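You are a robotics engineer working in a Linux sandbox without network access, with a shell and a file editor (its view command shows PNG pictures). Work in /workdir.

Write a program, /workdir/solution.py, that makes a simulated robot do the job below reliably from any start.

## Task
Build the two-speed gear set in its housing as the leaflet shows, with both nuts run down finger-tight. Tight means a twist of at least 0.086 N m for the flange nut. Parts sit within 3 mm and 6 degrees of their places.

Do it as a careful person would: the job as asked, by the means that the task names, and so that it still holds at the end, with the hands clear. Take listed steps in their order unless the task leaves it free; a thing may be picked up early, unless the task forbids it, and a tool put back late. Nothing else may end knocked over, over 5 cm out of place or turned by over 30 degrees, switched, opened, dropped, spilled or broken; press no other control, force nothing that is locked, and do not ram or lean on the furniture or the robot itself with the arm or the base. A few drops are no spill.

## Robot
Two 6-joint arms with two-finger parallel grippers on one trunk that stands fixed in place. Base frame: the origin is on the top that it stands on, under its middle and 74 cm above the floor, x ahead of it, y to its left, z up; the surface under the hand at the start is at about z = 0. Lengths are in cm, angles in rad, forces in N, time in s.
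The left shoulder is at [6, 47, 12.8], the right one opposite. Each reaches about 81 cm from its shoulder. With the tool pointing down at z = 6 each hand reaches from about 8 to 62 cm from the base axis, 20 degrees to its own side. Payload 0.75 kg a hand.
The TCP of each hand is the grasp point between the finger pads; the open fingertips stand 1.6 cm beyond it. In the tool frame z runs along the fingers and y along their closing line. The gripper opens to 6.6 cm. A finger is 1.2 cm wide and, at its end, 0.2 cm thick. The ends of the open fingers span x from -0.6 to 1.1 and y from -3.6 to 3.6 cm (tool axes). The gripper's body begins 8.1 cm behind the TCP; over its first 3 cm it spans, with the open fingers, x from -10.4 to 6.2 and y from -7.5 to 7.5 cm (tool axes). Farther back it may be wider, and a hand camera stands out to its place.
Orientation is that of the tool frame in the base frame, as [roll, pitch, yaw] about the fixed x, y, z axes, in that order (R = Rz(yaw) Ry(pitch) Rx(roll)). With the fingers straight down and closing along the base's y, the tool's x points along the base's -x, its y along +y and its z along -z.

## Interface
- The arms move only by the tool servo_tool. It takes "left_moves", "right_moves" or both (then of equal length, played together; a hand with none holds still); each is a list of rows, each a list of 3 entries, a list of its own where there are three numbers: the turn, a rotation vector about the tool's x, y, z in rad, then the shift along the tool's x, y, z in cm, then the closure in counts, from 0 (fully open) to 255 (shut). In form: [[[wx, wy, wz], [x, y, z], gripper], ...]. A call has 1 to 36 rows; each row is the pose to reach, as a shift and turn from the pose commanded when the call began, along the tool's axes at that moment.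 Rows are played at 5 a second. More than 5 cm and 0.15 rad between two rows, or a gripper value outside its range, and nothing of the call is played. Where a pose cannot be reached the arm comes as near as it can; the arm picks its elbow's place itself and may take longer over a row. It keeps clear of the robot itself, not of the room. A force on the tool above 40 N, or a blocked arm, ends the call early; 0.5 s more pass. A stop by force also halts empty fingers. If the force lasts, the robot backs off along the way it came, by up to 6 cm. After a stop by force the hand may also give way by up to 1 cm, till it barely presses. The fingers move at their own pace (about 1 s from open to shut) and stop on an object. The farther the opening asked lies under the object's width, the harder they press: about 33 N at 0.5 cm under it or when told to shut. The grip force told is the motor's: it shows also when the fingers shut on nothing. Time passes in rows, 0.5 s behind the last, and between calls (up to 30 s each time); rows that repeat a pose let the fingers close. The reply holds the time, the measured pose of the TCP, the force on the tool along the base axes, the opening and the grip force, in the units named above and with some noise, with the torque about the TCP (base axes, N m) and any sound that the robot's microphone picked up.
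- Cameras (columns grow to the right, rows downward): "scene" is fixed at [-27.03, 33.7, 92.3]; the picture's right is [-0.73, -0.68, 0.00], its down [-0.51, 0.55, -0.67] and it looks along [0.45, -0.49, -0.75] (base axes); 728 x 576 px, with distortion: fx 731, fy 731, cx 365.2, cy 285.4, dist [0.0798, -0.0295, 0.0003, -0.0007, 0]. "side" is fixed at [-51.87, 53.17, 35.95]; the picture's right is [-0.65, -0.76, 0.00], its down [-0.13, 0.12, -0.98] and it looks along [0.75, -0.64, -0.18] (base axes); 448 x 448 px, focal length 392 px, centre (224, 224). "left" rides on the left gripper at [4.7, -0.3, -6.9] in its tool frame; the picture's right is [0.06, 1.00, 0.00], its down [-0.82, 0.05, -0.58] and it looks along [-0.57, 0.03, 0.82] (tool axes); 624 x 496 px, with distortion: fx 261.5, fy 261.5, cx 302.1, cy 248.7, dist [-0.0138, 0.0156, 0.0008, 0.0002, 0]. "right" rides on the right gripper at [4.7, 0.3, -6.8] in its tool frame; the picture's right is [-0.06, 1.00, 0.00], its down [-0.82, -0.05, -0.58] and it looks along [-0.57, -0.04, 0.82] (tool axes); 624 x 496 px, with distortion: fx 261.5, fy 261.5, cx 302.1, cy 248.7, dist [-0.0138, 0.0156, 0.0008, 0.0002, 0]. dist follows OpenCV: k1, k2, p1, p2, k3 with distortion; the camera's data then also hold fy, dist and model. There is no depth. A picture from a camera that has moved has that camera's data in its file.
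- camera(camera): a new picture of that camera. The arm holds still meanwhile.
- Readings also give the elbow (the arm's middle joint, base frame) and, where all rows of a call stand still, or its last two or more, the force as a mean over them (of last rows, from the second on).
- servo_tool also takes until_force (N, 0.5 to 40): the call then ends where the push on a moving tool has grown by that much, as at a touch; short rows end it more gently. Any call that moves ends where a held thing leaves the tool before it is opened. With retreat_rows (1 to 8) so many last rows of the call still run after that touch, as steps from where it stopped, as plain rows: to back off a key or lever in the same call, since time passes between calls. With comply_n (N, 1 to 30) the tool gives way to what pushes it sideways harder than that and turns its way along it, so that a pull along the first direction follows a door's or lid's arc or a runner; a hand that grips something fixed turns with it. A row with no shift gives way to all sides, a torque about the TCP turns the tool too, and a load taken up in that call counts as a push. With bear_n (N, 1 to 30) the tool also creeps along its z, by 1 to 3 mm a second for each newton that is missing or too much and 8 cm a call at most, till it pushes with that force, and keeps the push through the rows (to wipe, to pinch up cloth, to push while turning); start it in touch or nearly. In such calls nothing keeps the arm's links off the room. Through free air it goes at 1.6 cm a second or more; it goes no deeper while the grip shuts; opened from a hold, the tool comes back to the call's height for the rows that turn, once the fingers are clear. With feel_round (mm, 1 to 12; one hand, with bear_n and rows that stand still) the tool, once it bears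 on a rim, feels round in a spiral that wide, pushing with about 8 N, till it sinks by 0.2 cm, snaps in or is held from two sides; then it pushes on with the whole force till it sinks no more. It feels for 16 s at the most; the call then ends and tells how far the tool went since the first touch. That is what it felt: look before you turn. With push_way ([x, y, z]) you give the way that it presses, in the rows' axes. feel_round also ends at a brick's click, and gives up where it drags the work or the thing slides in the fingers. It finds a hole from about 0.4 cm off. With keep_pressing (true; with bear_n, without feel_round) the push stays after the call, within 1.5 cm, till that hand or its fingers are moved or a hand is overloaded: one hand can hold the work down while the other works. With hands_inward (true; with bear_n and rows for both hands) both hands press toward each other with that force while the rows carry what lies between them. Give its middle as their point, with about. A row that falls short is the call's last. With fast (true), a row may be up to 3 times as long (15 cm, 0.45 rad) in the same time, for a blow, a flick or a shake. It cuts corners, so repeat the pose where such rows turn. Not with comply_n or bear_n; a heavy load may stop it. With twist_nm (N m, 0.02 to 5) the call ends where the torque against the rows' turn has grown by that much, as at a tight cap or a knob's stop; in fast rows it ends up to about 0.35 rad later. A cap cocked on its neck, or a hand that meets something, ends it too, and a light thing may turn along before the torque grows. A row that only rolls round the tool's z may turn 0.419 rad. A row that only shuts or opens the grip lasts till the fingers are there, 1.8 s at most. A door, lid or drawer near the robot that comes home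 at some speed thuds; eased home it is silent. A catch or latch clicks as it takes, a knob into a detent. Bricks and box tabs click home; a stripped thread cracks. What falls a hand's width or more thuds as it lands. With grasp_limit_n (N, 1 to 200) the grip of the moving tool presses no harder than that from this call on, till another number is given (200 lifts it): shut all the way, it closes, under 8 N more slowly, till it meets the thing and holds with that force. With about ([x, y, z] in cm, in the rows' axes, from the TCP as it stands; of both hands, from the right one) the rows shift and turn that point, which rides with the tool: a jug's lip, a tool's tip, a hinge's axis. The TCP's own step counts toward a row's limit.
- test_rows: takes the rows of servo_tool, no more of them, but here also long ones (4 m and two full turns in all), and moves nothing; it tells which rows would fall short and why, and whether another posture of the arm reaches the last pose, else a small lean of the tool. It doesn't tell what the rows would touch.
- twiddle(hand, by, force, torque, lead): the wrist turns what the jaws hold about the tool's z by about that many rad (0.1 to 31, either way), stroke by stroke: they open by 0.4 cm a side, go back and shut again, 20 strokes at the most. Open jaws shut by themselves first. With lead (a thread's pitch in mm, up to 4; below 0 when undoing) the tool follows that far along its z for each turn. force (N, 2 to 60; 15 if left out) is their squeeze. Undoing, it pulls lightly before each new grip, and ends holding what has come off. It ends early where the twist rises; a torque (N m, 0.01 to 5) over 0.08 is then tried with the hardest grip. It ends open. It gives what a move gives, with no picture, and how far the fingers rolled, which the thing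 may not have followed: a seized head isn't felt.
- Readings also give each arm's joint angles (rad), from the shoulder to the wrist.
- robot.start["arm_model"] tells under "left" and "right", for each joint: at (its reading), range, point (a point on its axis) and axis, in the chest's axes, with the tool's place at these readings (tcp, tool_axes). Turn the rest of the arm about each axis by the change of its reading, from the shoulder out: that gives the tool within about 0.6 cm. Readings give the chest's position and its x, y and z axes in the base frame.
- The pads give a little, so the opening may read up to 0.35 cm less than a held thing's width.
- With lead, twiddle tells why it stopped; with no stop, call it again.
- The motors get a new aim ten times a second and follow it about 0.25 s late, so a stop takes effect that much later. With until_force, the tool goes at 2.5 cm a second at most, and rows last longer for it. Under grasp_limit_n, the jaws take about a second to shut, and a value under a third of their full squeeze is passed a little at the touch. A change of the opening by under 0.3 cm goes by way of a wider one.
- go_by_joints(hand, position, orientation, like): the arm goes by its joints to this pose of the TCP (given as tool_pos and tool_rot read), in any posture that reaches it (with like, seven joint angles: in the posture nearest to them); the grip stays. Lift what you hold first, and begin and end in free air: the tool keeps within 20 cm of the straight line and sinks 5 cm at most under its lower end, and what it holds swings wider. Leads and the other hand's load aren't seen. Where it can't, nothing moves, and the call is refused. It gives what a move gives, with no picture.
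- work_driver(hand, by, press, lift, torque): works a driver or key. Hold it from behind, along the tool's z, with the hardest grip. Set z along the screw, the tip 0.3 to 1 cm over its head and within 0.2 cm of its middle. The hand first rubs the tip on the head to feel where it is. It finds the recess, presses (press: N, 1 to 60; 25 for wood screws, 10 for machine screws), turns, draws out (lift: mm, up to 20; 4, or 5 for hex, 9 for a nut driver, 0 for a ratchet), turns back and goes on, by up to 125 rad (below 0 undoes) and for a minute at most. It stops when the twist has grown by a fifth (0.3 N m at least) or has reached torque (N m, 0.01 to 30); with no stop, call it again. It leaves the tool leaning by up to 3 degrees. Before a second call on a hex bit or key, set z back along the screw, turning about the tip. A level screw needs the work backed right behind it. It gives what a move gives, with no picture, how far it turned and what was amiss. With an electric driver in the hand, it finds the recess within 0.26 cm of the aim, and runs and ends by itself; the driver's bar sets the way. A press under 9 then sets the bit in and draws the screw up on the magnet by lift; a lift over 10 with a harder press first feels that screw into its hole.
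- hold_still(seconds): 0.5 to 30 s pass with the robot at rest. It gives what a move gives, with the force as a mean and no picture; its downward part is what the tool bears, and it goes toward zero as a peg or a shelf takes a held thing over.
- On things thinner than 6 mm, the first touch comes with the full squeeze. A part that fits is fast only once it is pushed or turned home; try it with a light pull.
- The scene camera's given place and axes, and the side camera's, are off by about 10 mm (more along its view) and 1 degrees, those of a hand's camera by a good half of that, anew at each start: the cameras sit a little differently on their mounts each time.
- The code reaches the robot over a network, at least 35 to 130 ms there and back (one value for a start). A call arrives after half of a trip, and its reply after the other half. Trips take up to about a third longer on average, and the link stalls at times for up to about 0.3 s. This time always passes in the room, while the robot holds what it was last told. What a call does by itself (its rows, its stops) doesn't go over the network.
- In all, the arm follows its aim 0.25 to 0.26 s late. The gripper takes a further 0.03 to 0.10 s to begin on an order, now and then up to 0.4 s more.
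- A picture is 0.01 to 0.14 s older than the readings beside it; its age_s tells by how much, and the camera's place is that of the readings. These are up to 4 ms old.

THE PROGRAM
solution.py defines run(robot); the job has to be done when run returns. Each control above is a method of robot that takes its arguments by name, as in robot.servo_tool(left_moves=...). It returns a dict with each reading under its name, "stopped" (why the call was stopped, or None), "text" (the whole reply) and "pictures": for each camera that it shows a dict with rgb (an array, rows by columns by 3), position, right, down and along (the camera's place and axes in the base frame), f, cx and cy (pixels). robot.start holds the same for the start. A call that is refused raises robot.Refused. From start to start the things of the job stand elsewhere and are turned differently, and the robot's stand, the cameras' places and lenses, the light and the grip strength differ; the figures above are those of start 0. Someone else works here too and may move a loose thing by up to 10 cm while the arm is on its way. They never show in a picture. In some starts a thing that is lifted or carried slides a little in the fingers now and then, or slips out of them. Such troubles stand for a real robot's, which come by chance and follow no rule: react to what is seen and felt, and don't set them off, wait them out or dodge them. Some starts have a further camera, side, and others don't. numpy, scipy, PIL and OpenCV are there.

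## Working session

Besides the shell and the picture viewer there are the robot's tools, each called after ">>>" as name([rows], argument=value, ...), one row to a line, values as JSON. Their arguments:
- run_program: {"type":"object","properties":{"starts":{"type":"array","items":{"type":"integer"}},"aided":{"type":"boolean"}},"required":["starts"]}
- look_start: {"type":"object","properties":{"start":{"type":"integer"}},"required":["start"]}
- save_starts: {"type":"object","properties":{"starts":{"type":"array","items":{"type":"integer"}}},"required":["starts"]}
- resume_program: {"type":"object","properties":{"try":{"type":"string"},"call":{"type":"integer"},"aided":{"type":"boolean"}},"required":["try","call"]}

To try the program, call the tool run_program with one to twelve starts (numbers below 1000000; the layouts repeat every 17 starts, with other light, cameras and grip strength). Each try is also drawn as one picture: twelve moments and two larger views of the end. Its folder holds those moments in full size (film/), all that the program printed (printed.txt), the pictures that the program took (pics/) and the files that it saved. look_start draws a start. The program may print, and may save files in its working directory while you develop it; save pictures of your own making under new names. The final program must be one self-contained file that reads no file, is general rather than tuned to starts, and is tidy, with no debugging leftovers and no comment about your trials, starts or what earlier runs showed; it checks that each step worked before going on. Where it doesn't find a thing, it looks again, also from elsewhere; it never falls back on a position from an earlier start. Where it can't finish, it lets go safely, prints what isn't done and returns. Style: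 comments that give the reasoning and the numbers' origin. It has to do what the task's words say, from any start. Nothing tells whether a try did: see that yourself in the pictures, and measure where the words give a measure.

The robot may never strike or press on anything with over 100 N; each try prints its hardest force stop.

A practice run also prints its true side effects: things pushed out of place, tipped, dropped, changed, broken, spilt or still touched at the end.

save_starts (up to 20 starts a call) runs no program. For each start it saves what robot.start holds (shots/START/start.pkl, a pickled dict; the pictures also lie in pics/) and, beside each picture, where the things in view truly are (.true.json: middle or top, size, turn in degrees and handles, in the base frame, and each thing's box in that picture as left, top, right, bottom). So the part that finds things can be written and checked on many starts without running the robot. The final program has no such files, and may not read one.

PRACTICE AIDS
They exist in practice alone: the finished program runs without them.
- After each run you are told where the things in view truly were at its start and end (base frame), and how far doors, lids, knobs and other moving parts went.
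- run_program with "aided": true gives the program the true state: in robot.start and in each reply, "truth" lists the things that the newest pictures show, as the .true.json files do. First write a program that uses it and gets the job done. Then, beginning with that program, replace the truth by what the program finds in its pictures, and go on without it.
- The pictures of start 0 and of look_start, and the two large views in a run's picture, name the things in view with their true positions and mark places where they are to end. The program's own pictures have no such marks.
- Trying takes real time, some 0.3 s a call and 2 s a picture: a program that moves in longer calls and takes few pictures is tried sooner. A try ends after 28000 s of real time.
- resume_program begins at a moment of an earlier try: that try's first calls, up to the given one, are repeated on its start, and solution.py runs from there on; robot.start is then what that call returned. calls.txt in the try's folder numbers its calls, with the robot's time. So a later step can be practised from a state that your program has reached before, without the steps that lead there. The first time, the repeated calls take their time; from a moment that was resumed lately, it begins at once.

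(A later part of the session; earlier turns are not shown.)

```bash
cd /workdir && cat src/f_bench.py
```

```text
# ---------------------------------------------------------------------------
# The bench: where things are, and how a hand gets about between them
# ---------------------------------------------------------------------------

ON_TABLE = (PLATE, RACK, FORK, LARGE_DRIVE, LARGE_DRIVEN, SMALL_DRIVE, SMALL_DRIVEN, BEARING,
            SLEEVE, COLLAR, NUT)
COUNTS = {BEARING: 4, NUT: 2}
# A fallen part as two pictures show it: what speaks for it at all, and how well its edges fit.
Clue = namedtuple("Clue", "evidence edges pose")
# Looks at the housing that between them turn every joint: distance, spin, lean and pitch.
POSTURES = (30, 0, 0.5), (25, 1.3, 0.1, 0.3), (23, 2.5, 0.3), (22, 0.3), (25, -1.3, 0.1, 0.3)
# As far as the two hands reach.
TABLE = np.array(list(itertools.product(range(2, 63, 4), range(-54, 55, 4), [1.0])))


def hand_pose(point, heading, pitch=0.0):
    """The tool at a point, its camera looking along heading, its fingers raised by pitch."""
    return shift(*point) @ about(Z, heading) @ about(Y, -pitch) @ DOWN


def raised(pose, rise):
    """The pose so much higher. Beside the trunk it also draws away, or the robot may refuse it."""
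    away = min(0.7 * rise, max(11 - norm(pose[:2, 3]), 0))
    return shift(*away * unit(pose[:2, 3]), rise) @ pose


def ground_tints(view, shape, pose, gap):
    """The colours of the ground just outside a shape."""
    corners = carry(pose, shape.corners).astype(np.float32)
    points, ways = along(cv2.convexHull(corners[:, :2].copy())[:, 0], 60)
    points = np.insert(points + gap * ways[:, ::-1] * [1, -1], 2, corners[:, 2].min(), 1)
    hidden = shape.hides(carry(inv(pose), points), (inv(pose) @ view.pose)[:3, 3])
    return view.tints(points[~hidden])


def bareness(view, shape, pose, table_tint):
    """How much of the ground round a shape has the table's hue."""
    _, red, blue = (ground_tints(view, shape, pose, 0.1 + 0.15 * shape.radius) - table_tint).T
    # Shade and lamps shift a colour between warm and cold, but hardly toward green or purple.
    return np.mean((abs(red + blue) < 0.07) & (abs(red - blue) < 0.18))


def contrast(view, shape, pose):
    """From 0 to 1, how well the marked hue fills a part's outline and ends there."""
    inside = carry(pose, shape.patch if shape is BEARING else shape.inside)
    hull = cv2.convexHull(np.float32(view.pixels(carry(pose, shape.corners))))[:, 0]
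    points, ways = along(hull, 60)
    gap = 0.25 * view.focal[0] / norm(view.pose[:3, 3] - pose[:3, 3])
    outside = points + gap * ways[:, ::-1] * [1, -1]
    # What a finger hides speaks neither for nor against it.
    within, around = (np.nan_to_num(sample(view.marked, pixels[None]), nan=0.4).mean()
                      for pixels in (view.pixels(inside), outside))
    return within * (1 - around) ** 2


def from_above(shape, rest):
    """What a part lying that way shows from above, as a flat shape; and the part's pose in it."""
    if tilt_of(rest) == 0:
        return shape, rest
    rest = shift(*-carry(rest, shape.corners).mean(0)[:2]) @ rest
    points, ways = shape.edges(carry(inv(rest), 50 * UP))
    points = carry(rest, points)
    flat = Shape(face=points[:, 2].mean())
    flat.edge(np.insert(points[:, :2], 2, flat.face, 1), ways @ rest[:3, :3].T)
    return flat, rest


def middle_of(shape, pose):
    return carry(pose, (shape.corners.min(0) + shape.corners.max(0)) / 2)


def settled(shape, pose):
    """The nearest pose in which the part rests on the table, if there is one close by."""
    rolls = about(Z, shape.headings * (shape.fold != 1))
    ups = np.vstack([(rest @ rolls)[:, 2, :3] for rest in shape.rests]) @ pose[:3, :3].T
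    middle = shift(*middle_of(shape, pose))
    flat = middle @ turn(np.cross(ups[ups[:, 2].argmax()], UP)) @ inv(middle) @ pose
    gap = carry(flat, shape.corners)[:, 2].min()
    return shift(z=-gap) @ flat if gap < 0.6 and ups[:, 2].max() > 0.9 else pose


def fit_stray(view, shape, pose, reach):
    """A fallen part most likely lies flat; it is let tilt only where that fits clearly better."""
    def hunt(start, spread, tries):
        to_part = restate(inv(shift(*middle_of(shape, start))) @ start)
        spread = to_part @ spread @ to_part.T + doubt(0, 0, 0, 0.2 * (shape.fold > 1))
        return view.hunt(shape, start, spread, tries, reach)

    flat = hunt(settled(shape, pose), doubt(0.4, 0.05, 0.005, 0.15), 8)
    tilted = hunt(pose, doubt(0.4, 0.5, 0.2, 0.15), 16)
    sunk = carry(tilted.pose, shape.corners)[:, 2].min() < -0.35
    return flat if sunk or credit(tilted) < credit(flat) + 0.1 else tilted


def has_colour(view, shape, pose, table_tint=None):
    """Whether a part's colour shows there; the table (best that round it) cancels the light."""
    if table_tint is None:
        table_tint = np.median(ground_tints(view, shape, pose, 1.2), 0)
    # A polished top may mirror the lamp or the dark hand. So the sleeve is judged by its wall,
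    # and the nut, the collar and the fork, whose outlines are unlike any other, may look so too.
    tints = view.tints(carry(pose, shape.inside if shape is SLEEVE else shape.patch), (shape, pose))
    colours = shape.colour, {NUT: "dark", COLLAR: "dark", FORK: "bright"}.get(shape)
    light, red, blue = np.median(tints, 0) - table_tint
    # The limits lie midway between the materials' values.
    if max(red, -blue) > 0.22:
        return ("red" if red > -blue else "bronze") in colours
    # Black and grey parts stay bluish even where they glare.
    return ("bright" if light - 3 * blue > -0.35 else "dark") in colours


class Bench:
    """What is known of the table.

    posts: obstacles that are no part of the job; working: the arm that went to the work last;
    lost_at: where a part was last seen before it went missing.
    """

    def __init__(self, robot):
        self.robot = robot
        self.arms = [Arm(robot, side) for side in SHOULDERS]
        self.housing = Thing(HOUSING, np.eye(4))
        self.trunk = [Thing(TRUNK, shift(2.2) @ about(Y, -0.32)), Thing(TRUNK_FOOT, np.eye(4))]
        self.posts = self.trunk + [Thing(ARM_FOOT, shift(*at[:2])) for at in SHOULDERS.values()]
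        self.loose, self.built = [], []
        self.working, self.lost_at = self.arms[0], None
        self.dice = np.random.default_rng(0)

    @property
    def things(self):
        return [self.housing] + self.built + self.loose

    @property
    def rack(self):
        return next(thing for thing in self.loose if thing.shape is RACK)

    @property
    def bins(self):
        """From this x on, bins 8 cm high may stand along the back of the table."""
        return self.housing.pose[0, 3] + 26

    # -- getting about --

    def room(self, points, but=None, floor=0.0):
        """The least distance of each set of points from all that rises above floor."""
        nearest = np.full(points.shape[:-2], 5.0)
        for thing in self.things + self.posts:
            reach = norm(points[..., :2] - thing.pose[:2, 3], axis=-1).min()
            if thing is not but and reach < thing.shape.radius + 5:
                local = carry(inv(thing.pose), points)
                # Only a part that has fallen over has free space beyond its foot.
                beyond = -local[..., 2] if tilt_of(thing.pose) > 1 else -np.inf
                for slab in thing.shape.slabs:
                    if thing.pose[2, 3] + slab.high[2] > floor:
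                        gaps = np.maximum(slab.distance(local), beyond)
                        nearest = np.minimum(nearest, gaps.min(-1))
        return nearest

    def travel(self, arm, goal, rest=1):
        """Take a hand to a pose; the other one first gets out of the way."""
        self.working = arm
        for other in self.arms:
            if other is not arm and abs(other.tool[1, 3]) < 40:
                self.fly(other, self.parking(other))
        self.fly(arm, goal, rest)

    def parking(self, arm):
        """Ahead of its own shoulder, where the other arm never comes."""
        x, y, _ = SHOULDERS[arm.side]
        return hand_pose((x + 22, 0.92 * y, 18), 0.0)

    def routes(self, arm, goal):
        """The straight way, and ways round what is in the middle through the arm's own side."""
        def over_housing(stops):
            places = carry(inv(self.housing.pose), np.array(stops)[:, :3, 3] * [1, 1, 0])
            return HOUSING.slabs[1].distance(np.linspace(places[:-1], places[1:], 30)).min() < 4

        direct = arm.line(arm.tool, goal, 5.0)
        middle, routes = direct[len(direct) // 2], [[arm.tool, goal]]
        for x, y in (26, 0.5), (34, 0.8), (16, 0.5):
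            via = shift(*(x, y * SHOULDERS[arm.side][1]) - middle[:2, 3]) @ middle
            via = via @ about(Z, arm.joints_for(middle)[5] - arm.joints_for(via)[5])
            routes.append([arm.tool, via, goal])
        # What falls into the housing may be beyond the fingers, so a load goes round it if it can.
        return sorted(routes, key=over_housing) if arm.held else routes

    def fly(self, arm, goal, rest=0):
        """Up, across and down, as low as leaves the hand and its load 1.4 cm of room.

        That is more than the arm trails its aim by, and a part that slips has not far to fall.
        """
        arm.slack = np.eye(4)
        points, pivot = hand_points(max(arm.width, arm.opening)), [0, 0, TIP_Z]
        if arm.held:
            load = carry(arm.hold, arm.held.shape.corners[::3])
            points, pivot = np.vstack([points, load]), arm.hold[:3, 3]
        start = arm.tool
        lowest = 10 if max(start[0, 3], goal[0, 3]) > self.bins - 11 else 4
        ways = []
        for stops, height in itertools.product(self.routes(arm, goal), range(lowest, 20, 2)):
            tops = [raised(pose, max(height - carry(pose, pivot)[2], 0)) for pose in stops]
            tops = [arm.leaned(pose, carry(pose, pivot)) for pose in tops]
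            across = [pose for a, b in zip(tops, tops[1:]) for pose in arm.line(a, b, 1.5)]
            ways.append((self.room(carry(np.array(across), points)).min(), tops))
            if ways[-1][0] > 1.4:
                break
        room, tops = max(ways, key=lambda way: way[0])
        dbg("fly", arm.side, goal[:3, 3], "room", room, "z", tops[0][2, 3], len(tops))
        stops = [a for a, b in zip(tops + [goal], [start] + tops) if not np.allclose(a, b)]
        if stops and not arm.move(*stops, rest=rest):
            raise Trouble(f"the {arm.side} arm was stopped on its way")

    def viewpoint(self, arm, point, distance, spin=0.0, lean=0.0, pitch=0.0, slope=0.13):
        """A pose from which the camera sees a point at that distance.

        The line of sight has that slope to the tool's z; the fingertips are at 0.5.
        The hand is spun from facing outward, and leans toward the shoulder.
        """
        outward = point - SHOULDERS[arm.side]
        pose = (shift(*point) @ about(Z, np.arctan2(outward[1], outward[0])) @ about(Y, -lean)
                @ hand_pose((0, 0, 0), spin, pitch)
                @ shift(slope * distance - arm.mount[0, 3], 0, -distance - arm.mount[2, 3]))
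        return arm.leaned(pose, point)

    # -- the housing, and the arms' errors measured against it --

    def overviews(self):
        """Pictures of the whole table: the scene camera's, then one from each raised hand."""
        yield View(self.robot.camera(camera="scene")["pictures"]["scene"])
        for arm in self.arms:
            arm.move(hand_pose((18, SHOULDERS[arm.side][1] / 3, 26), 0.0), rest=2)
            view = arm.look()
            arm.move(self.parking(arm))
            yield view

    def spot_housing(self):
        """Find the housing roughly; gives the picture, and the housing's pose in its camera."""
        for view in self.overviews():
            places = Plan(view, (30, 0), 36, HOUSING.face, 0.25).find(HOUSING, 3)
            spread = doubt(1, 1, 0.03, 0.05)  # the cameras are off by 1 cm and a degree or two
            fits = [view.fit(HOUSING, pose @ about(Z, yaw), spread, (6, 4, 3, 2, 1.5))
                    for _, pose in places for yaw in (0, PI)]
            best = max(fits, key=credit)
            # Laid over it the wrong way round, the shape still finds two thirds of its edges.
            if best.share > 0.72:
                self.housing.pose = on_table(best.pose)
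                return view, inv(view.pose) @ best.pose
        raise Trouble("the housing is nowhere to be seen")

    def spot_leaflet(self, views):
        """The leaflet stands behind the work and faces the robot; the hands must keep off it."""
        anywhere_behind = np.diag(np.square([5, 14, 0.3, 0.01, 0.03, 0.12]))
        for view in views:
            fit = view.hunt(LEAFLET, shift(51), anywhere_behind, 60, 60)
            dbg("leaflet", fit.share, fit.count, fit.pose[:3, 3], yaw_of(fit.pose))
            # Straight lines are everywhere, so nearly all of its outline has to show.
            if fit.share > 0.87 and fit.count > 70:
                self.posts.append(Thing(LEAFLET_BULK, on_table(fit.pose)))
                return

    def solve(self, arms, housing_doubt=1e-4):
        """Fit the arms' trims, and the housing's place, to all sightings."""
        def housing(v):
            return self.housing.pose @ step([v[0], v[1], 0, 0, 0, v[2] / 50])

        def errors(v):
            trims = zip(arms, v[3:].reshape(len(arms), -1))
            return np.concatenate([arm.misfit(trim, housing(v)) for arm, trim in trims]
                                  + [v[:3] / housing_doubt])

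        now = np.concatenate([np.zeros(3)] + [arm.trim for arm in arms])
        best = least_squares(errors, now, method="lm", ftol=1e-4).x
        self.housing.pose = housing(best)
        for arm, trim in zip(arms, best[3:].reshape(len(arms), -1)):
            arm.trim = trim

    def calibrate(self):
        """Each hand looks at the housing in five postures; the pictures serve the search too."""
        for arm in self.arms:
            arm.move(self.parking(arm))
        overview, seen = self.spot_housing()
        taken = []
        for arm in self.arms:
            for way in 2 * POSTURES:
                self.travel(arm, self.viewpoint(arm, carry(self.housing.pose, DECK * UP), *way), 2)
                view = arm.look()
                taken.append((arm, arm.joints, view))
                spread = arm.spread(self.housing.pose, np.full(6, 0.025)) + doubt(1, 1, 0.01, 0.02)
                spread /= (1 + len(arm.sightings)) ** 2
                fit = view.hunt(HOUSING, self.housing.pose, spread, 40, 40)
                if fit.share > 0.7:
                    arm.note(view, fit)
                    self.solve(self.arms, 1.5)
                if len(arm.sightings) == 5:
                    break
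            if len(arm.sightings) < 3:
                raise Trouble(f"the {arm.side} hand's camera does not make out the housing")
        for arm, joints, view in taken:
            view.pose, view.things = arm.true_tool(joints, arm.trim) @ arm.mount, self.things
            arm.view = view
        for arm in self.arms:
            tints = [ground_tints(view, HOUSING, self.housing.pose, 2.5)
                     for own, _, view in taken if own is arm]
            arm.table_tint = np.nanmedian(np.vstack(tints), 0)
        overview.pose = self.housing.pose @ inv(seen)
        self.spot_leaflet([overview] + [view for _, _, view in taken])
        for arm, _, view in taken:
            self.scan(arm, view)

    def sight(self, arm, learn=False):
        """A picture near the housing; the housing in it tells where the hand truly is.

        learn: the sighting also goes into the arm's trim.
        """
        view = arm.look(self.things)
        fingers_only = view.free.copy()
        if arm.held:
            for slab in arm.held.shape.slabs:
                view.cover(carry(arm.tool @ arm.hold, slab.corners))
        fit = view.fit(HOUSING, self.housing.pose, arm.spread(self.housing.pose))
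        if fit.share < 0.6:
            fit = view.hunt(HOUSING, self.housing.pose, 9 * arm.spread(self.housing.pose), 4, 16)
        view.free = fingers_only
        dbg("  sight", fit.share, fit.count, between(arm.tool, self.housing.pose @ inv(fit.pose) @ arm.tool) * [10, 10, 10, 1e3, 1e3, 1e3])
        if fit.share >= 0.6:
            if learn:
                arm.note(view, fit)
                self.solve([arm])
            view.pose = self.housing.pose @ inv(fit.pose) @ view.pose
            arm.slack = inv(arm.tool) @ view.pose @ inv(arm.mount)
        return view

    # -- finding parts --

    def missing(self, shapes=ON_TABLE):
        """Those of the shapes of which fewer are known than the leaflet lists."""
        known = [thing.shape for thing in self.things]
        return [shape for shape in shapes if known.count(shape) < COUNTS.get(shape, 1)]

    def candidates(self, arm, view, shape, plan):
        """Places in a plan that have the shape's edges and colour, and bare table all round."""
        def looks_right(pose):
            return (bareness(view, shape, pose, arm.table_tint) > 0.7
                    and has_colour(view, shape, pose))

        for merit, pose in plan.find(shape, 8 if shape.radius < 3 else 3):
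            # Beyond 45 cm there are too few pixels to tell the small parts apart.
            if merit > 0.2 and norm(view.pose[:3, 3] - pose[:3, 3]) < 45 and looks_right(pose):
                fit = view.fit(shape, pose, doubt(0.5, 0.2, 0.01, 0.2), (4, 3, 2, 1.5))
                if shape in (SMALL_DRIVE, LARGE_DRIVE):  # any tooth fits; the bore must decide
                    turned = fit.pose @ about(Z, shape.headings[:len(shape.headings) // 6])
                    fit = max((view.fit(shape, pose, doubt(0.05, 0.05, 0.005, 0.01), (2, 1.5))
                               for pose in turned), key=credit)
                whole = len(shape.edges((inv(fit.pose) @ view.pose)[:3, 3])[0])
                least = 0.55 if shape in GEARS else 0.72  # teeth blur from afar
                if fit.count > 0.7 * whole and fit.share > least and looks_right(fit.pose):
                    yield fit

    def scan(self, arm, view):
        """Enter the missing things that a picture shows on the table."""
        ray = view.pose[:3, :3] @ [0, -0.35, 1]
        middle, plans = view.pose[:3, 3] - ray * view.pose[2, 3] / ray[2], {}
        for shape in self.missing():
            key = shape.face, 0.125 if shape.radius < 3 else 0.25
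            if key not in plans:
                plans[key] = Plan(view, middle, 25, *key)
            for fit in self.candidates(arm, view, shape, plans[key]):
                if shape in self.missing() and self.room(fit.pose[None, :3, 3]) > 0.5:
                    dbg("found", shape.name, fit.pose[:3, 3], fit.share)
                    self.loose.append(Thing(shape, fit.pose))

    def could_lie(self, shape, pose, slack):
        """A part lies inside nothing, and rests on the table or on something known."""
        corners, inside = carry(pose, shape.corners[::3]), carry(pose, shape.inside)
        lowest, gaps = corners[:, 2].min(), self.room(inside[:, None])
        return (min(lowest, np.percentile(gaps, 20)) > -slack
                and min(lowest, gaps.min(), self.room(corners)) < slack)

    def hue_fails(self, shape, pose):
        """Upright steel mirrors the table, and a rod that lies on the rack has much its hue."""
        if tilt_of(pose) < 0.1:
            return shape is not NUT
        return (shape in RODS and abs(tilt_of(pose) - PI / 2) < 0.15
                and RACK.slabs[0].distance(middle_of(shape, inv(self.rack.pose) @ pose)) < 1.2)

    def evidence(self, view, shape, fit):
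        """From 0 to 1, what speaks for a fallen part: its edges, and its hue against the ground."""
        by_hue = credit(fit) ** 0.5 * contrast(view, shape, fit.pose)
        # Where only edges can tell, they count by what they have over those of clutter.
        by_edges = 2 * (credit(fit) - 0.38) * self.hue_fails(shape, fit.pose)
        return self.could_lie(shape, fit.pose, 0.55) * max(by_hue, by_edges)

    def strays(self, view, shape, middle, reach):
        """Fits of a fallen part, however it lies and whatever it lies on; the likeliest first."""
        def promising(merit, pose):
            return (merit > 0.15 and self.could_lie(shape, pose, 0.9)
                    and (merit > 0.25 and self.hue_fails(shape, pose)
                         or contrast(view, shape, pose) > 0.25))

        # It may lie on the table, on something flat, on the rack, the deck or the plate.
        fits, grounds = [], (0, 1, RACK.height, DECK) + (PLATE_TOP,) * (shape in (BEARING, NUT))
        for rest in shape.rests:
            flat, rest = from_above(shape, rest)
            quarters = [0] if flat is shape else range(4)
            # An upright part with a bore may also hang anywhere on a shaft.
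            for ground in grounds + (4, 6, 8) * (flat is shape and shape not in RODS):
                plan = Plan(view, middle, reach, ground + flat.face, 0.125)
                places = plan.find(flat, 2 + int(reach / 2))
                for (merit, place), quarter in itertools.product(places, quarters):
                    pose = place @ about(Z, quarter * PI / 2) @ rest
                    if promising(merit, pose):
                        fits.append(fit_stray(view, shape, pose, 6))
        return sorted(fits, key=lambda fit: -self.evidence(view, shape, fit))

    def follow_up(self, arm, view, shape, checked):
        """Look at the likeliest stray in a picture from another side, and add it to checked."""
        view.single_out(shape, arm.table_tint)
        view.wipe_known(shape)
        fits = [fit for fit in self.strays(view, shape, arm.tool[:3, 3], 18)
                if sum(apart(fit.pose, clue.pose) < 2.5 for clue in checked) < 2]
        dbg("  strays", [(round(float(self.evidence(view, shape, fit)), 2), fit.pose[:3, 3], round(float(tilt_of(fit.pose)), 2)) for fit in fits[:2]], truth_near(np.eye(4), 200, shape.name))
        if not fits or self.evidence(view, shape, fits[0]) < 0.25:
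            return
        middle = middle_of(shape, fits[0].pose)
        looks = list(self.close_looks(middle, 16))
        if not looks:
            return
        other, pose = max(looks, key=lambda look: apart(look[1] @ look[0].mount, view.pose))
        self.travel(other, pose)
        closer = other.look(self.things)
        closer.single_out(shape, other.table_tint)
        closer.wipe_known(shape)
        rivals = [fit for fit in fits if norm(middle_of(shape, fit.pose) - middle) < 2.5][:4]
        rivals += self.strays(closer, shape, middle, max(shape.radius, shape.height / 2) + 2)[:4]
        clues = []
        for rival in rivals:
            second = fit_stray(closer, shape, rival.pose, 12)
            first = view.hunt(shape, second.pose, arm.spread(second.pose), 1, 4)
            evidence = min(self.evidence(view, shape, first), self.evidence(closer, shape, second))
            clues.append(Clue(evidence, credit(first) * credit(second), second.pose))
        checked.append(max(clues, key=lambda clue: clue.evidence * clue.edges))
        dbg("  checked", *checked[-1][:2], checked[-1].pose[:3, 3], checked[-1].pose[:3, 2], truth_off(checked[-1].pose, shape))

    def close_looks(self, point, distance):
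        """Poses from which the nearer hand sees a point from above."""
        arm = self.working if abs(point[1]) < 8 else self.arms[int(point[1] < 0)]
        for spin in 0, 2.6, -1.3, 1.3:
            for farther in 0, 4, 8:
                pose = self.viewpoint(arm, point, distance + farther, spin, 0.1, slope=0.33)
                if arm.margin(pose) > 0 and self.room(carry(pose, hand_points(FULL_OPEN))) > 1:
                    yield arm, pose
                    break

    def lookouts(self):
        """Raised hand poses, with the chance that each finds a part at each place of the table.

        They are drawn anew each time, so that a second search looks from elsewhere.
        """
        for arm in 100 * self.arms:
            x, y, heading = self.dice.uniform((16, 0.2, -PI), (48, 0.9, PI))
            place = np.array([x, y * SHOULDERS[arm.side][1], 23])
            pose = arm.leaned(hand_pose(place, heading, 0.25), place)
            if arm.margin(pose) > 0 and self.room(carry(pose, hand_points(FULL_OPEN))) > 2:
                arm.view.pose = pose @ arm.mount
                # From 30 cm a nut is 17 pixels wide, which is enough; from 48 cm it is only 11.
                chance = np.clip((48 - norm(TABLE - arm.view.pose[:3, 3], axis=1)) / 20, 0, 0.85)
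                for corner in itertools.product((-2, 2), (-2, 2), [0]):
                    chance *= arm.view.shows(TABLE + corner)
                yield arm, pose, chance

    def wide_looks(self, point=(28, 0), spread=60):
        """Poses that cover the table; each shows the most of what is still unseen near point."""
        def worth(lookout):
            arm, pose, chance = lookout
            swing = abs(arm.joints_for(pose) - arm.joints).max()
            seconds = 4 + swing + 6 * (arm is not self.working)
            return likely @ chance / seconds

        likely = np.exp(-norm(TABLE[:, :2] - point, axis=1) / spread)
        lookouts = list(self.lookouts())
        for _ in range(24):  # enough to see every place from close by about twice
            lookouts.sort(key=worth)
            arm, pose, chance = lookouts.pop()
            likely *= 1 - chance
            yield arm, pose

    def look_over(self, arm, pose):
        arm.opening = FULL_OPEN
        self.travel(arm, pose)
        view = arm.look(self.things)
        self.scan(arm, view)
        return view

    def survey(self):
        """Look over the whole table; a part that does not show is searched for at its step."""
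        for arm, pose in itertools.chain(self.wide_looks(), self.wide_looks()):
            if not self.missing():
                return
            self.look_over(arm, pose)
        if self.missing([RACK]):
            raise Trouble("the shaft rack is nowhere to be seen")

    def search(self, shape):
        """Look for a part however it lies, first where it went missing, till it is found."""
        looks, checked = self.wide_looks(), []
        if self.lost_at is not None:
            looks = itertools.chain(self.close_looks(np.r_[self.lost_at, 0], 22),
                                    self.wide_looks(self.lost_at, 15))
        self.lost_at = None
        for count, (arm, pose) in enumerate(looks):
            view = self.look_over(arm, pose)
            if self.missing([shape]):
                self.follow_up(arm, view, shape, checked)
                # The longer nothing better turns up, the less it takes to convince.
                enough = max(0.46 - 0.015 * count, 0.28)
                clues = [clue for clue in checked if clue.evidence > enough]
                if clues:
                    best = max(clues, key=lambda clue: clue.evidence * clue.edges)
                    self.loose.append(Thing(shape, best.pose, stray=True))
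                    checked = []
            if not self.missing([shape]):
                return
        raise Trouble(f"the {shape.name} is nowhere to be seen")
```

>>> run_program(starts=[160,161,162])

```text
start 160: the program ran to its end; ended at 814 s after 485 calls; force stops 0; side effects: none; picture: runs/049_start160/film.png
truly, at the start (base frame, cm): ball bearing middle [26.0, 15.0, 0.5], turned -74.0 degrees; ball bearing middle [44.8, 18.5, 0.5], turned -147.0 degrees; ball bearing middle [31.3, 27.6, 0.5], turned -101.0 degrees; ball bearing middle [38.6, 31.7, 0.5], turned -153.0 degrees; input shaft middle [36.0, 22.5, 5.0], turned -25.0 degrees; output shaft middle [36.0, 17.5, 5.0], turned -12.0 degrees; small drive gear middle [10.8, 4.3, 0.7], turned -115.0 degrees; large driven gear middle [27.2, -32.3, 0.7], turned 53.0 degrees; large drive gear middle [43.0, -16.1, 0.7], turned 17.0 degrees; small driven gear middle [39.1, -6.8, 0.7], turned 132.0 degrees; spacer sleeve middle [36.4, -17.5, 1.0], turned 159.0 degrees; grooved shift collar middle [11.1, -22.5, 1.0], turned -130.0 degrees; shift fork middle [9.3, -8.7, 1.2], turned 105.0 degrees; shift rail middle [36.0, 12.5, 3.8], turned 92.0 degrees; bearing plate middle [38.8, -33.5, 0.5], turned 101.0 degrees; flange nut middle [29.6, 21.0, 0.5], turned 71.0 degrees
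truly, at the end (base frame, cm): ball bearing middle [26.1, -7.1, 9.5], turned -56.0 degrees; ball bearing middle [26.1, -3.0, 9.5], turned 155.0 degrees; ball bearing middle [26.0, -7.1, 2.4], turned -131.0 degrees; ball bearing middle [26.0, -2.9, 2.4], turned -22.0 degrees; input shaft middle [26.0, -3.0, 6.1], turned -31.0 degrees; output shaft middle [26.1, -7.1, 6.1], turned -44.0 degrees; small drive gear middle [26.0, -3.0, 4.2], turned -89.0 degrees; large driven gear middle [26.1, -7.1, 4.2], turned 120.0 degrees; large drive gear middle [26.0, -2.9, 7.6], turned -90.0 degrees; small driven gear middle [26.1, -7.1, 7.6], turned 165.0 degrees; spacer sleeve middle [26.1, -3.0, 5.9], turned -125.0 degrees; grooved shift collar middle [26.1, -7.1, 5.9], turned -129.0 degrees; shift fork middle [24.3, -8.9, 6.7], turned -136.0 degrees; shift rail middle [22.6, -10.5, 6.8], turned 107.0 degrees; bearing plate middle [24.9, -5.0, 9.0], turned -90.0 degrees; flange nut middle [26.0, 2.8, 10.0], turned 155.0 degrees

start 161: the program ran to its end; ended at 838 s after 511 calls; force stops 0; side effects: none; picture: runs/049_start161/film.png
truly, at the start (base frame, cm): ball bearing middle [26.2, 18.0, 0.5], turned 5.0 degrees; ball bearing middle [25.4, 6.5, 0.5], turned -168.0 degrees; ball bearing middle [50.5, 23.9, 0.5], turned -180.0 degrees; ball bearing middle [44.9, -4.7, 0.5], turned -1.0 degrees; input shaft middle [41.0, 17.5, 5.0], turned -25.0 degrees; output shaft middle [41.0, 12.5, 5.0], turned -12.0 degrees; small drive gear middle [19.9, 21.1, 0.7], turned -76.0 degrees; large driven gear middle [44.7, -18.8, 0.7], turned -98.0 degrees; large drive gear middle [24.9, -37.1, 0.7], turned 158.0 degrees; small driven gear middle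 [25.9, 25.2, 0.7], turned -80.0 degrees; spacer sleeve middle [18.1, -28.5, 1.0], turned 142.0 degrees; grooved shift collar middle [36.9, -49.7, 1.0], turned -78.0 degrees; shift fork middle [19.7, -47.3, 1.2], turned 83.0 degrees; shift rail middle [41.0, 7.5, 3.8], turned 92.0 degrees; bearing plate middle [40.2, -35.4, 0.5], turned -100.0 degrees; flange nut middle [52.1, 1.4, 0.5], turned -73.0 degrees
truly, at the end (base frame, cm): ball bearing middle [31.0, -12.1, 9.5], turned 35.0 degrees; ball bearing middle [31.0, -7.9, 2.4], turned -170.0 degrees; ball bearing middle [31.0, -7.9, 9.5], turned 165.0 degrees; ball bearing middle [31.0, -12.1, 2.4], turned -31.0 degrees; input shaft middle [31.0, -7.9, 6.1], turned -27.0 degrees; output shaft middle [31.0, -12.1, 6.1], turned -25.0 degrees; small drive gear middle [31.0, -7.9, 4.2], turned 94.0 degrees; large driven gear middle [31.0, -12.1, 4.2], turned -41.0 degrees; large drive gear middle [31.0, -7.9, 7.6], turned -149.0 degrees; small driven gear middle [31.0, -12.1, 7.6], turned -106.0 degrees; spacer sleeve middle [31.0, -7.9, 5.9], turned 175.0 degrees; grooved shift collar middle [31.0, -12.1, 5.9], turned -5.0 degrees; shift fork middle [29.2, -13.9, 6.7], turned -135.0 degrees; shift rail middle [27.6, -15.5, 6.8], turned 77.0 degrees; bearing plate middle [29.9, -10.0, 9.0], turned -90.0 degrees; flange nut middle [31.0, -17.8, 10.0], turned -25.0 degrees

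start 162: the program ran to its end; ended at 824 s after 494 calls; force stops 0; side effects: none; picture: runs/049_start162/film.png
truly, at the start (base frame, cm): ball bearing middle [20.6, 27.8, 0.5], turned 86.0 degrees; ball bearing middle [48.5, 13.4, 0.5], turned -149.0 degrees; ball bearing middle [25.0, 18.6, 0.5], turned -126.0 degrees; ball bearing middle [14.6, 4.0, 0.5], turned -90.0 degrees; input shaft middle [41.0, 27.5, 5.0], turned -25.0 degrees; output shaft middle [41.0, 22.5, 5.0], turned -12.0 degrees; small drive gear middle [13.3, 18.9, 0.7], turned -159.0 degrees; large driven gear middle [33.3, -17.9, 0.7], turned -84.0 degrees; large drive gear middle [39.4, -27.0, 0.7], turned -165.0 degrees; small driven gear middle [46.7, 3.9, 0.7], turned -13.0 degrees; spacer sleeve middle [19.9, -2.0, 1.0], turned 150.0 degrees; grooved shift collar middle [40.7, -36.2, 1.0], turned -83.0 degrees; shift fork middle [11.8, -26.0, 1.2], turned 5.0 degrees; shift rail middle [41.0, 17.5, 3.8], turned 92.0 degrees; bearing plate middle [47.5, -11.9, 0.5], turned 90.0 degrees; flange nut middle [35.2, 32.7, 0.5], turned 43.0 degrees
truly, at the end (base frame, cm): ball bearing middle [31.0, -2.0, 2.4], turned 27.0 degrees; ball bearing middle [31.0, 2.1, 9.5], turned -149.0 degrees; ball bearing middle [31.0, -2.1, 9.5], turned -95.0 degrees; ball bearing middle [31.0, 2.1, 2.4], turned -75.0 degrees; input shaft middle [31.0, 2.1, 6.1], turned -30.0 degrees; output shaft middle [31.0, -2.0, 6.1], turned -73.0 degrees; small drive gear middle [31.0, 2.1, 4.2], turned -149.0 degrees; large driven gear middle [31.1, -2.0, 4.2], turned -60.0 degrees; large drive gear middle [31.0, 2.1, 7.6], turned -90.0 degrees; spacer sleeve middle [31.0, 2.0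, 5.9], turned 121.0 degrees; grooved shift collar middle [31.0, -2.0, 5.9], turned -22.0 degrees; shift fork middle [29.2, -3.8, 6.7], turned -134.0 degrees; shift rail middle [27.6, -5.5, 6.8], turned 106.0 degrees; bearing plate middle [29.9, 0.0, 9.0], turned -90.0 degrees; flange nut middle [31.0, 7.8, 10.0], turned 167.0 degrees; flange nut middle [31.0, -7.8, 10.0], turned -139.0 degrees
```

```bash
cd /workdir && sed -n 1,380p src/g_job.py
```

```text
# ---------------------------------------------------------------------------
# The job
# ---------------------------------------------------------------------------

# at: the axis in the housing; top: the height at which the part's foot first meets something;
# seat: the height at which its foot ends. The order is the leaflet's; the heights are those of the
# pockets and the parts, added up.
Step = namedtuple("Step", "shape at top seat")
STEPS = [
    Step(BEARING, INPUT, DECK, 1.9),
    Step(BEARING, OUTPUT, DECK, 1.9),
    Step(INPUT_SHAFT, INPUT, 2.9, 2.0),
    Step(OUTPUT_SHAFT, OUTPUT, 2.9, 2.0),
    Step(SMALL_DRIVE, INPUT, SHAFT_TOP, 3.5),
    Step(LARGE_DRIVEN, OUTPUT, SHAFT_TOP, 3.5),
    Step(SLEEVE, INPUT, SHAFT_TOP, 4.9),
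    Step(COLLAR, OUTPUT, SHAFT_TOP, 4.9),
    Step(FORK, RAIL_AT, BOSS_TOP, BOSS_TOP),
    Step(RAIL, RAIL_AT, BOSS_TOP + FORK.height, 3.4),
    Step(LARGE_DRIVE, INPUT, SHAFT_TOP, 6.9),
    Step(SMALL_DRIVEN, OUTPUT, SHAFT_TOP, 6.9),
    Step(PLATE, (0, 0), STUD_TOP, PILLAR_TOP),
    Step(BEARING, INPUT, SHAFT_TOP, 9.0),
    Step(BEARING, OUTPUT, SHAFT_TOP, 9.0),
    Step(NUT, STUDS[0], STUD_TOP, PLATE_TOP),
    Step(NUT, STUDS[1], STUD_TOP, PLATE_TOP),
]
# A stroke on a nut is five of its six flats, as much as the wrist has; the lead is in cm a turn.
STROKE, LEAD = 5 * PI / 3, 0.15
# The task asks for 0.086 N m; half as much again covers the scatter of the wrist's friction.
TIGHT = 0.13
# So far back from its seat, the fork's prongs are half a centimetre clear of the collar.
UNHOOKED = 2.2

# grasp: the tool in the part's frame; opening: of the fingers as they come down;
# goal: the part's pose at the end.
Move = namedtuple("Move", "cost arm thing grasp opening goal")


def foot_height(shape, pose):
    """The highest point of a part's foot; a degree of tilt is put down to the measuring."""
    foot = shape.corners[shape.corners[:, 2] < 0.15] * [1, 1, 0]
    return max((carry(pose, foot)[:, 2] - 0.02 * norm(foot, axis=1)).max(), pose[2, 3])


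def grasps(shape, pitch):
    """The tool in the part's frame, for each heading."""
    # Slanted fingers grip higher by as much as a corner of their tips dips.
    height = shape.grip_height + min(max(0.64 * pitch, -0.36 * pitch), 0.2)
    # On a lying part the tips reach past its axis, as far as the table lets them, or it pops out.
    past = np.clip(shape.width / 2 - 0.1 - 0.63 * abs(np.cos(pitch)), 0, 0.5)
    past *= np.sign(pitch) * (abs(pitch) > 0.7)
    return (about(Z, shape.headings) @ hand_pose((past, 0, height), 0.0, pitch)
            @ shift(-TIP_X * (shape is not NUT), 0, -TIP_Z))


def upturned(thing):
    """Whether it is the plate, lying on its top. It is too long to be rolled over on the table."""
    return thing.shape is PLATE and tilt_of(thing.pose) > PI / 2


class Job(Bench):
    """troubles: how often each step has failed; shunned: hand poses at which this step failed."""

    def __init__(self, robot):
        super().__init__(robot)
        self.troubles = dict.fromkeys(STEPS, 0)
        self.shunned = []

    # -- choosing an arm and a grasp --

    def strain(self, arm, tools, thing, opening):
        """How ill each tool pose suits the arm: under 1 is easy, 100 or more cannot be.

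        It grows near a joint's limit, with the hand's slant, and close to anything but thing.
        """
        hand = hand_points(opening)
        points, joints = carry(tools, hand), arm.joints_for(tools)
        margin = np.minimum(arm.margin(tools), arm.margin(shift(z=1.5) @ tools))
        slant = np.arccos(np.clip(-tools[:, 2, 2], -1, 1))
        # The hand has to stay over the table, by a tenth of the way back from its tips.
        # A part that is measured under zero shows that the arm's heights are off there.
        table = min(thing.pose[2, 3], 0) if thing else 0
        within = (margin >= 0) & ((points[..., 2] + 0.1 * hand[:, 2]).min(1) > table)
        cost = (100 * ~within + 3 * np.maximum(0.3 - margin, 0) + 0.04 * joints[:, 5] ** 2
                + slant + 2 * slant ** 2)
        # Close to the trunk, an arm that reaches over to the other side may brush it.
        cost += 4 * ((tools[:, 0, 3] < 12) & (tools[:, 1, 3] * SHOULDERS[arm.side][1] < 0))
        for pose in self.shunned:
            same_place = norm(tools[:, :2, 3] - pose[:2, 3], axis=1) < 3
            cost += same_place & (tools[:, :3, 0] @ pose[:3, 0] > 0.9)
        if within.any():
            points = points[within]
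            room = self.room(points, thing, points[..., 2].min() + 0.3)
            body = points[:, hand[:, 2] < -6]
            in_bins = np.minimum(body[..., 0] - self.bins, 8.5 - body[..., 2]).max(1, initial=0)
            cost[within] += 100 * (room < 0.05) + 0.4 / np.maximum(room, 0.05) + 2 * in_bins
            # The robot refuses aims within 0.5 cm of its trunk, wherever the hand truly is.
            aimed = carry(links(arm.side, arm.aim_for(joints[within]))[-1], hand)
            for post in self.trunk:
                gaps = post.shape.slabs[0].distance(carry(inv(post.pose), aimed)).min(1)
                cost[within] += 10 * np.maximum(1.3 - gaps, 0)
        return cost

    def best_opening(self, arm, thing, grips):
        """The strain of each grip where the part lies, with the opening that suits the place."""
        options = []
        # 0.8 cm a side is more than the hand lands off. Between things less may have to do,
        # while wide open fingers can pass on both sides of a round obstacle.
        for gap, handicap in (1.6, 0), (0.7, 2), (3, 1):
            opening = min(thing.shape.width + gap, FULL_OPEN)
            strain = handicap + self.strain(arm, thing.pose @ grips, thing, opening)
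            options.append((strain, opening))
            if strain.min() < 5:
                break
        return min(options, key=lambda option: option[0].min())

    def best_move(self, thing, goal, top, any_yaw=False):
        """The arm and the grasp that best suit both the part's place and its goal.

        top: the height from which the part is lowered; any_yaw: it may end turned any way.
        """
        shape, moves = thing.shape, []
        # The heading may change on the way by any turn that leaves the part looking the same.
        count = len(shape.headings)
        turns = np.arange(count) - np.arange(count)[:, None]
        barred = (turns * shape.fold % count != 0) & (not any_yaw)
        pitches = [0, 0.15, -0.15, 0.3, -0.3, 0.45, -0.45, 0.6, 0.78]
        if max(tilt_of(thing.pose), tilt_of(goal)) > 0.6:
            pitches += [0.92, 1.05, PI / 2, -PI / 2, 2.5]  # to set a fallen part up again
        if shape is NUT and top == STUD_TOP:
            # The wrist is to turn it, so it is taken from straight above and by its flats.
            pitches, barred[1::2] = [0], True
        for pitch, arm in itertools.product(pitches, self.arms):
            at_best = abs(pitch) + 2 * pitch ** 2 + 0.2
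            if tilt_of(goal) < 0.1 and any(move.cost < at_best for move in moves):
                break
            grips = grasps(shape, pitch)
            if upturned(thing):
                grips = shape.rests[1] @ grips
            pick, opening = self.best_opening(arm, thing, grips)
            place = self.strain(arm, goal @ grips, thing, shape.width + 0.5)
            place += 100 * (arm.margin(shift(z=top + 0.5 - goal[2, 3]) @ goal @ grips) < 0)
            cost = pick[:, None] + place + 1000 * barred
            i, j = np.unravel_index(cost.argmin(), cost.shape)
            moves.append(Move(cost[i, j], arm, thing, grips[i], opening,
                              goal @ about(Z, turns[i, j] * 2 * PI / count)))
        return min(moves, key=lambda move: move.cost)

    # -- picking up --

    def sort_rack(self):
        """Tell the rods in the rack apart: the input shaft is dark, and the rail is thin."""
        def lightness(hole):
            return np.median(view.tints(carry(hole, np.outer(np.linspace(3, 7, 20), UP)))[:, 0])

        def thinness(hole):
            rail, shaft = (view.fit(rod, hole @ shift(z=feet[rod]), doubt(0.03, 0.03, 0.01, 0.01))
                           for rod in (RAIL, OUTPUT_SHAFT))
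            return rail.share - shaft.share

        # The shafts rest on their shoulders, the rail on the bottom of its hole.
        rack, feet = self.rack, dict(zip(RODS, (0.9, 0.9, 0.4)))
        arm = self.arms[int(rack.pose[1, 3] < 0)]
        heading = wrap(yaw_of(rack.pose), PI)
        point = carry(rack.pose, 4 * UP)
        arm.opening = FULL_OPEN
        self.travel(arm, arm.leaned(hand_pose(point, heading, 0.45) @ shift(-2, 0, -13), point))
        view = arm.look(self.things)
        rack.pose = view.hunt(RACK, rack.pose, doubt(0.5, 0.2, 0.01, 0.03), 3, 16).pose
        holes = sorted((rack.pose @ shift(y=y) for y in (-5, 0, 5)), key=lightness)
        holes[1:] = sorted(holes[1:], key=thinness)
        for shape, hole in zip(RODS, holes):
            self.loose.append(Thing(shape, hole @ shift(z=feet[shape]), rack))

    def examine(self, arm, thing, reach):
        """Measure a loose part from close by, and tell whether it is still there.

        Someone may have moved it, so it is sought within reach of where it was.
        """
        view, shape, fits = arm.look(self.things), thing.shape, []
        if thing.rack:
            rack = thing.rack
            fit = view.hunt(RACK, rack.pose, doubt(0.2, 0.2, 0.01, 0.01), 8, 10)
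            if fit.share > 0.6:
                for other in [other for other in self.loose if other.rack] + [rack]:
                    other.pose = fit.pose @ inv(rack.pose) @ other.pose
            fits = [view.hunt(shape, thing.pose, doubt(0.1, 0.03, 0.01, 0.3, 0.5), 10, 6)]
        elif reach and shape in ON_TABLE:
            view.things.remove(thing)
            plan = Plan(view, thing.pose[:3, 3], reach + shape.radius, shape.face, 0.125)
            fits = [fit for fit in self.candidates(arm, view, shape, plan)
                    if self.room(fit.pose[None, :3, 3], thing) > 0.5]
            thing.stray &= not fits
        if not fits and thing.stray:
            view.single_out(shape, arm.table_tint)
            fits = [fit_stray(view, shape, thing.pose, 16)]
        elif not fits:  # close to it, or from a slanted hand, a finger may hide half of the part
            spread = doubt(0.35, 0.08, 0.005, 0.04)
            fit = view.hunt(shape, thing.pose, spread, 3, 20 if reach else 12)
            fits = [fit] * bool(credit(fit) > 0.55 or not reach)
        dbg("  examine", [(round(float(fit.share), 2), fit.count, between(thing.pose, fit.pose)) for fit in fits])
        if not fits:
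            return False
        fit = min(fits, key=lambda fit: apart(fit.pose, thing.pose))
        if fit.share < 0.45 and not (thing.stray and contrast(view, shape, fit.pose) > 0.3):
            return False
        # Of the poses that look alike, keep the one nearest to the old, for the grasp's sake.
        change = yaw_of(inv(thing.pose) @ fit.pose)
        least = wrap(change, 2 * PI / shape.fold) if shape.fold else 0
        thing.pose = fit.pose @ about(Z, least - change)
        return True

    def approach(self, move, tries):
        """Bring the open hand over the part, and tell whether it still lies as planned."""
        arm, thing, planned = move.arm, move.thing, move.thing.pose
        arm.opening = FULL_OPEN
        above = raised(planned @ move.grasp @ shift(-1), 4 + 0.5 * thing.shape.radius)
        self.travel(arm, arm.leaned(above, planned[:3, 3]))
        if not self.examine(arm, thing, 6):
            dbg("GONE")
            self.loose.remove(thing)
            self.lost_at = planned[:2, 3]
            return False
        moved, turned = norm(between(planned, thing.pose).reshape(2, 3), axis=1)
        before, now = self.strain(arm, [planned, thing.pose] @ move.grasp, thing, move.opening)
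        # A pose that is hard to measure must not keep the part from being picked for ever.
        return moved < 1.2 and turned < 0.15 + 0.05 * tries and (now < before + 2 or tries > 3)

    def seize(self, move):
        """Look at the part between the open fingers, line them up with it and shut them."""
        arm, thing, shape = move.arm, move.thing, move.thing.shape
        if not self.examine(arm, thing, 0):
            raise Trouble(f"the {shape.name} is not between the fingers")
        arm.settle(thing.pose @ move.grasp)
        arm.grip(0)
        arm.hold = inv(arm.tool) @ thing.pose
        dbg("  gripped", arm.width, between(inv(move.grasp), arm.hold) * [10, 10, 10, 1e3, 1e3, 1e3])
        arm.hold[1, 3] -= carry(arm.hold, shape.grip_height * UP)[1]  # the pads have centred it
        self.loose = [other for other in self.loose if other is not thing]
        arm.held, arm.grasp = thing, move.grasp
        arm.check_hold()

    def pick(self, move, task):
        """Go down round the part, grip it and lift it."""
        arm, shape = move.arm, move.thing.shape
        arm.opening = move.opening
        tool = move.thing.pose @ move.grasp
        above = shift(z=shape.height - shape.grip_height + 0.8) @ tool
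        if not arm.move(above, tool, pace=2.5, rest=1):
            raise Trouble(f"the hand was stopped on its way down to the {shape.name}")
        self.seize(move)
        if not self.threaded(arm, task):
            self.draw_out(arm, task, RACK.height + 0.4)

    # -- fitting --

    def watch(self, arm):
        """Measure the hand against the housing and the part in it; gives the foot's height."""
        view = self.sight(arm)
        if arm.held.shape is not RAIL:  # once its foot is hidden, too little of it shows
            self.measure_hold(arm, view)
        return foot_height(arm.held.shape, arm.tool @ arm.hold)

    def measure_hold(self, arm, view):
        """See how the part sits in the fingers: near where it should, or else slipped far."""
        shape = arm.held.shape
        # Between the pads a part can slide two ways, and swing about the closing line.
        slides = restate(shift(-TIP_X, 0, 0.4 - TIP_Z) @ arm.hold) * [1, 0, 1, 0, 0.6, 0]
        fits = []
        for size, tries, reach in (0.08, 6, 8), (0.4, 40, 24):
            spread = doubt(0.04, 0.02, 0.01, 0.5 * size, shape.grip_height)
            spread += size ** 2 * slides @ slides.T
            fits.append(view.hunt(shape, arm.tool @ arm.hold, spread, tries, reach))
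            dbg("  held", fits[-1].share, fits[-1].count, between(arm.tool @ arm.hold, fits[-1].pose) * [10, 10, 10, 1e3, 1e3, 1e3], arm.width, truth_off(fits[-1].pose, shape))
            if fits[0].share > 0.72 and tilt_of(inv(arm.tool @ arm.hold) @ fits[0].pose) < 0.03:
                break
        # A wide slip is believed only if it fits better by more than chance gives so many edges.
        near, wide = fits[0], fits[-1]
        fit = wide if (wide.share - near.share) * min(near.count, wide.count) ** 0.5 > 0.8 else near
        if credit(fit) > 0.35 and fit.count >= 40:
            arm.hold = inv(arm.tool) @ fit.pose
        # To make up for more than this, the hand would have to lean into the work.
        if tilt_of(arm.grasp @ arm.hold) > 0.4:
            arm.grasp = inv(arm.hold)
            raise Trouble(f"the {shape.name} has swung in the fingers")

    def felt(self, arm, played):
        """After a move with a part in the fingers: the height that its foot has reached."""
        arm.check_hold()
        if not played:
            raise Trouble(f"the {arm.side} arm was stopped with the {arm.held.shape.name}")
        return (arm.tool @ arm.hold)[2, 3]

    def bring(self, arm, *poses, **how):
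        """Move the held part through poses; gives the height that its foot has reached."""
        played = arm.move(*[pose @ inv(arm.hold) for pose in poses], **how)
        dbg("  bring", poses[-1][2, 3], between(poses[-1], arm.tool @ arm.hold) * [10, 10, 10, 1e3, 1e3, 1e3], arm.width)
        return self.felt(arm, played)

    def wiggle(self, arm, pose, twist):
        """Press the held part toward pose, lightly at first, while it circles and turns."""
        part = np.linspace(0, 1, 24)
        # Three rounds that widen to 0.28 cm and close again; the joints' play takes up half of it.
        ways = 0.28 * np.sin(PI * part ** 0.7) * np.exp(6j * PI * part)
        poses = [shift(way.real, way.imag, 0.35 * (1 - t)) @ about(Z, twist * np.sin(2 * PI * t))
                 for t, way in zip(part, ways)]
        played = arm.follow(pose @ poses @ inv(arm.hold), touching=True)
        dbg("  wiggle", pose[2, 3], between(pose, arm.tool @ arm.hold) * [10, 10, 10, 1e3, 1e3, 1e3], arm.width)
        return self.felt(arm, played)

    def goal(self, task):
        """A part's pose in the gear set, turned to suit the hexagon or the teeth that it meets."""
        goal = self.housing.pose @ shift(*task.at, task.seat)
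        if task.shape in GEARS:
            keyed = [thing for thing in self.built if thing.shape.fold == 6][-1]
            yaw, teeth = yaw_of(inv(goal) @ keyed.pose), len(task.shape.headings)
            if task.at == OUTPUT:  # it turns against its drive gear, with a gap facing each tooth
                yaw = (PI - (SMALL[0] + LARGE[0] - teeth) * yaw) / teeth
            return goal @ about(Z, yaw)
        if task.shape is FORK:
            return goal @ about(Z, np.arctan2(*np.subtract(RAIL_AT, OUTPUT)[::-1]))
        if task.shape is RAIL:  # it passes through both the fork and the boss under it
            goal[:2, 3] = (goal[:2, 3] + self.built[-1].pose[:2, 3]) / 2
        return goal

    def release(self, arm, goal):
        """Let go of the part on its seat, and rise."""
        thing, shape = arm.held, arm.held.shape
        pose = goal @ about(Z, yaw_of(inv(goal) @ arm.tool @ arm.hold))
        arm.grip(shape.width + 0.8, push=0.4)
        arm.held, thing.pose, thing.rack = None, pose, None
        self.built.append(thing)
        above = shift(z=shape.height - shape.grip_height + 1.5) @ arm.tool
        if shape is BEARING:
            # It can wedge as it drops the last millimetres, so the fingertips push it home.
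            # Aiming 0.7 cm too deep makes about 8 N.
            arm.move(above, pace=1.5)
            arm.grip(2.2)
            push = carry(pose, (shape.face - 0.7) * UP) - carry(above, [TIP_X, 0, TIP_Z])
            pressing = shift(*push) @ above
            arm.move(shift(z=1.2) @ pressing, pressing, pace=0.7, touching=True, rest=1)
            dbg("  pressed", between(pressing, arm.tool) * [10, 10, 10, 1e3, 1e3, 1e3])
            arm.move(shift(z=-0.7) @ above, pace=1.5)
            arm.opening = shape.width + 0.8
        arm.move(above, pace=1.5, rest=2)

    def inspect(self, arm):
        """See that the last part is on its seat; if not, it counts as loose or lost again."""
        thing, task = self.built[-1], STEPS[len(self.built) - 1]
        shape, seat = thing.shape, self.goal(task)
        spread = doubt(0.1, 0.2, 0.06 if shape is BEARING else 0.02,
                       0.3 if shape is INPUT_SHAFT else 0.05)
        # First from where the hand is, then from other sides.
        lookouts = self.close_looks(carry(seat, shape.face * UP), 14)
        for arm, lookout in itertools.chain([(arm, None)], lookouts):
            if lookout is not None:
                arm.opening = FULL_OPEN
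                self.travel(arm, lookout)
            view = self.sight(arm)
            fit = view.hunt(shape, thing.pose, spread, 10, 6)
            dbg("  seated", fit.share, fit.count, between(seat, fit.pose) * [10, 10, 10, 1e3, 1e3, 1e3], truth_off(fit.pose, shape))
            # A hole has the edges of the rod that should fill it, so the colour must agree too.
            if credit(fit) > 0.42 and has_colour(view, shape, fit.pose, arm.table_tint):
                break
        else:
            self.lost_at = self.built.pop().pose[:2, 3]
            raise Trouble(f"the {shape.name} is not to be seen on its seat")
        dbg("  TRUTH", truth_near(seat, 3, shape.name))
        # Most parts either drop home or stay a whole ledge too high, which is 0.5 cm or more.
        # A bearing can wedge just short of its seat, and its clear edges allow a closer check.
        allowed = min(0.13 + 0.03 * self.troubles[task], 0.22) if shape is BEARING else 0.5
        if foot_height(shape, fit.pose) > task.seat + allowed or apart(fit.pose, seat) > 0.4:
            thing.pose, thing.stray = fit.pose, True
            self.loose.append(self.built.pop())
            raise Trouble(f"the {shape.name} is not on its seat")
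        thing.pose = fit.pose if shape is FORK else seat @ about(Z, yaw_of(inv(seat) @ fit.pose))

    def hover(self, arm, pose):
        """Carry the held part to just over a pose, and measure it there."""
```

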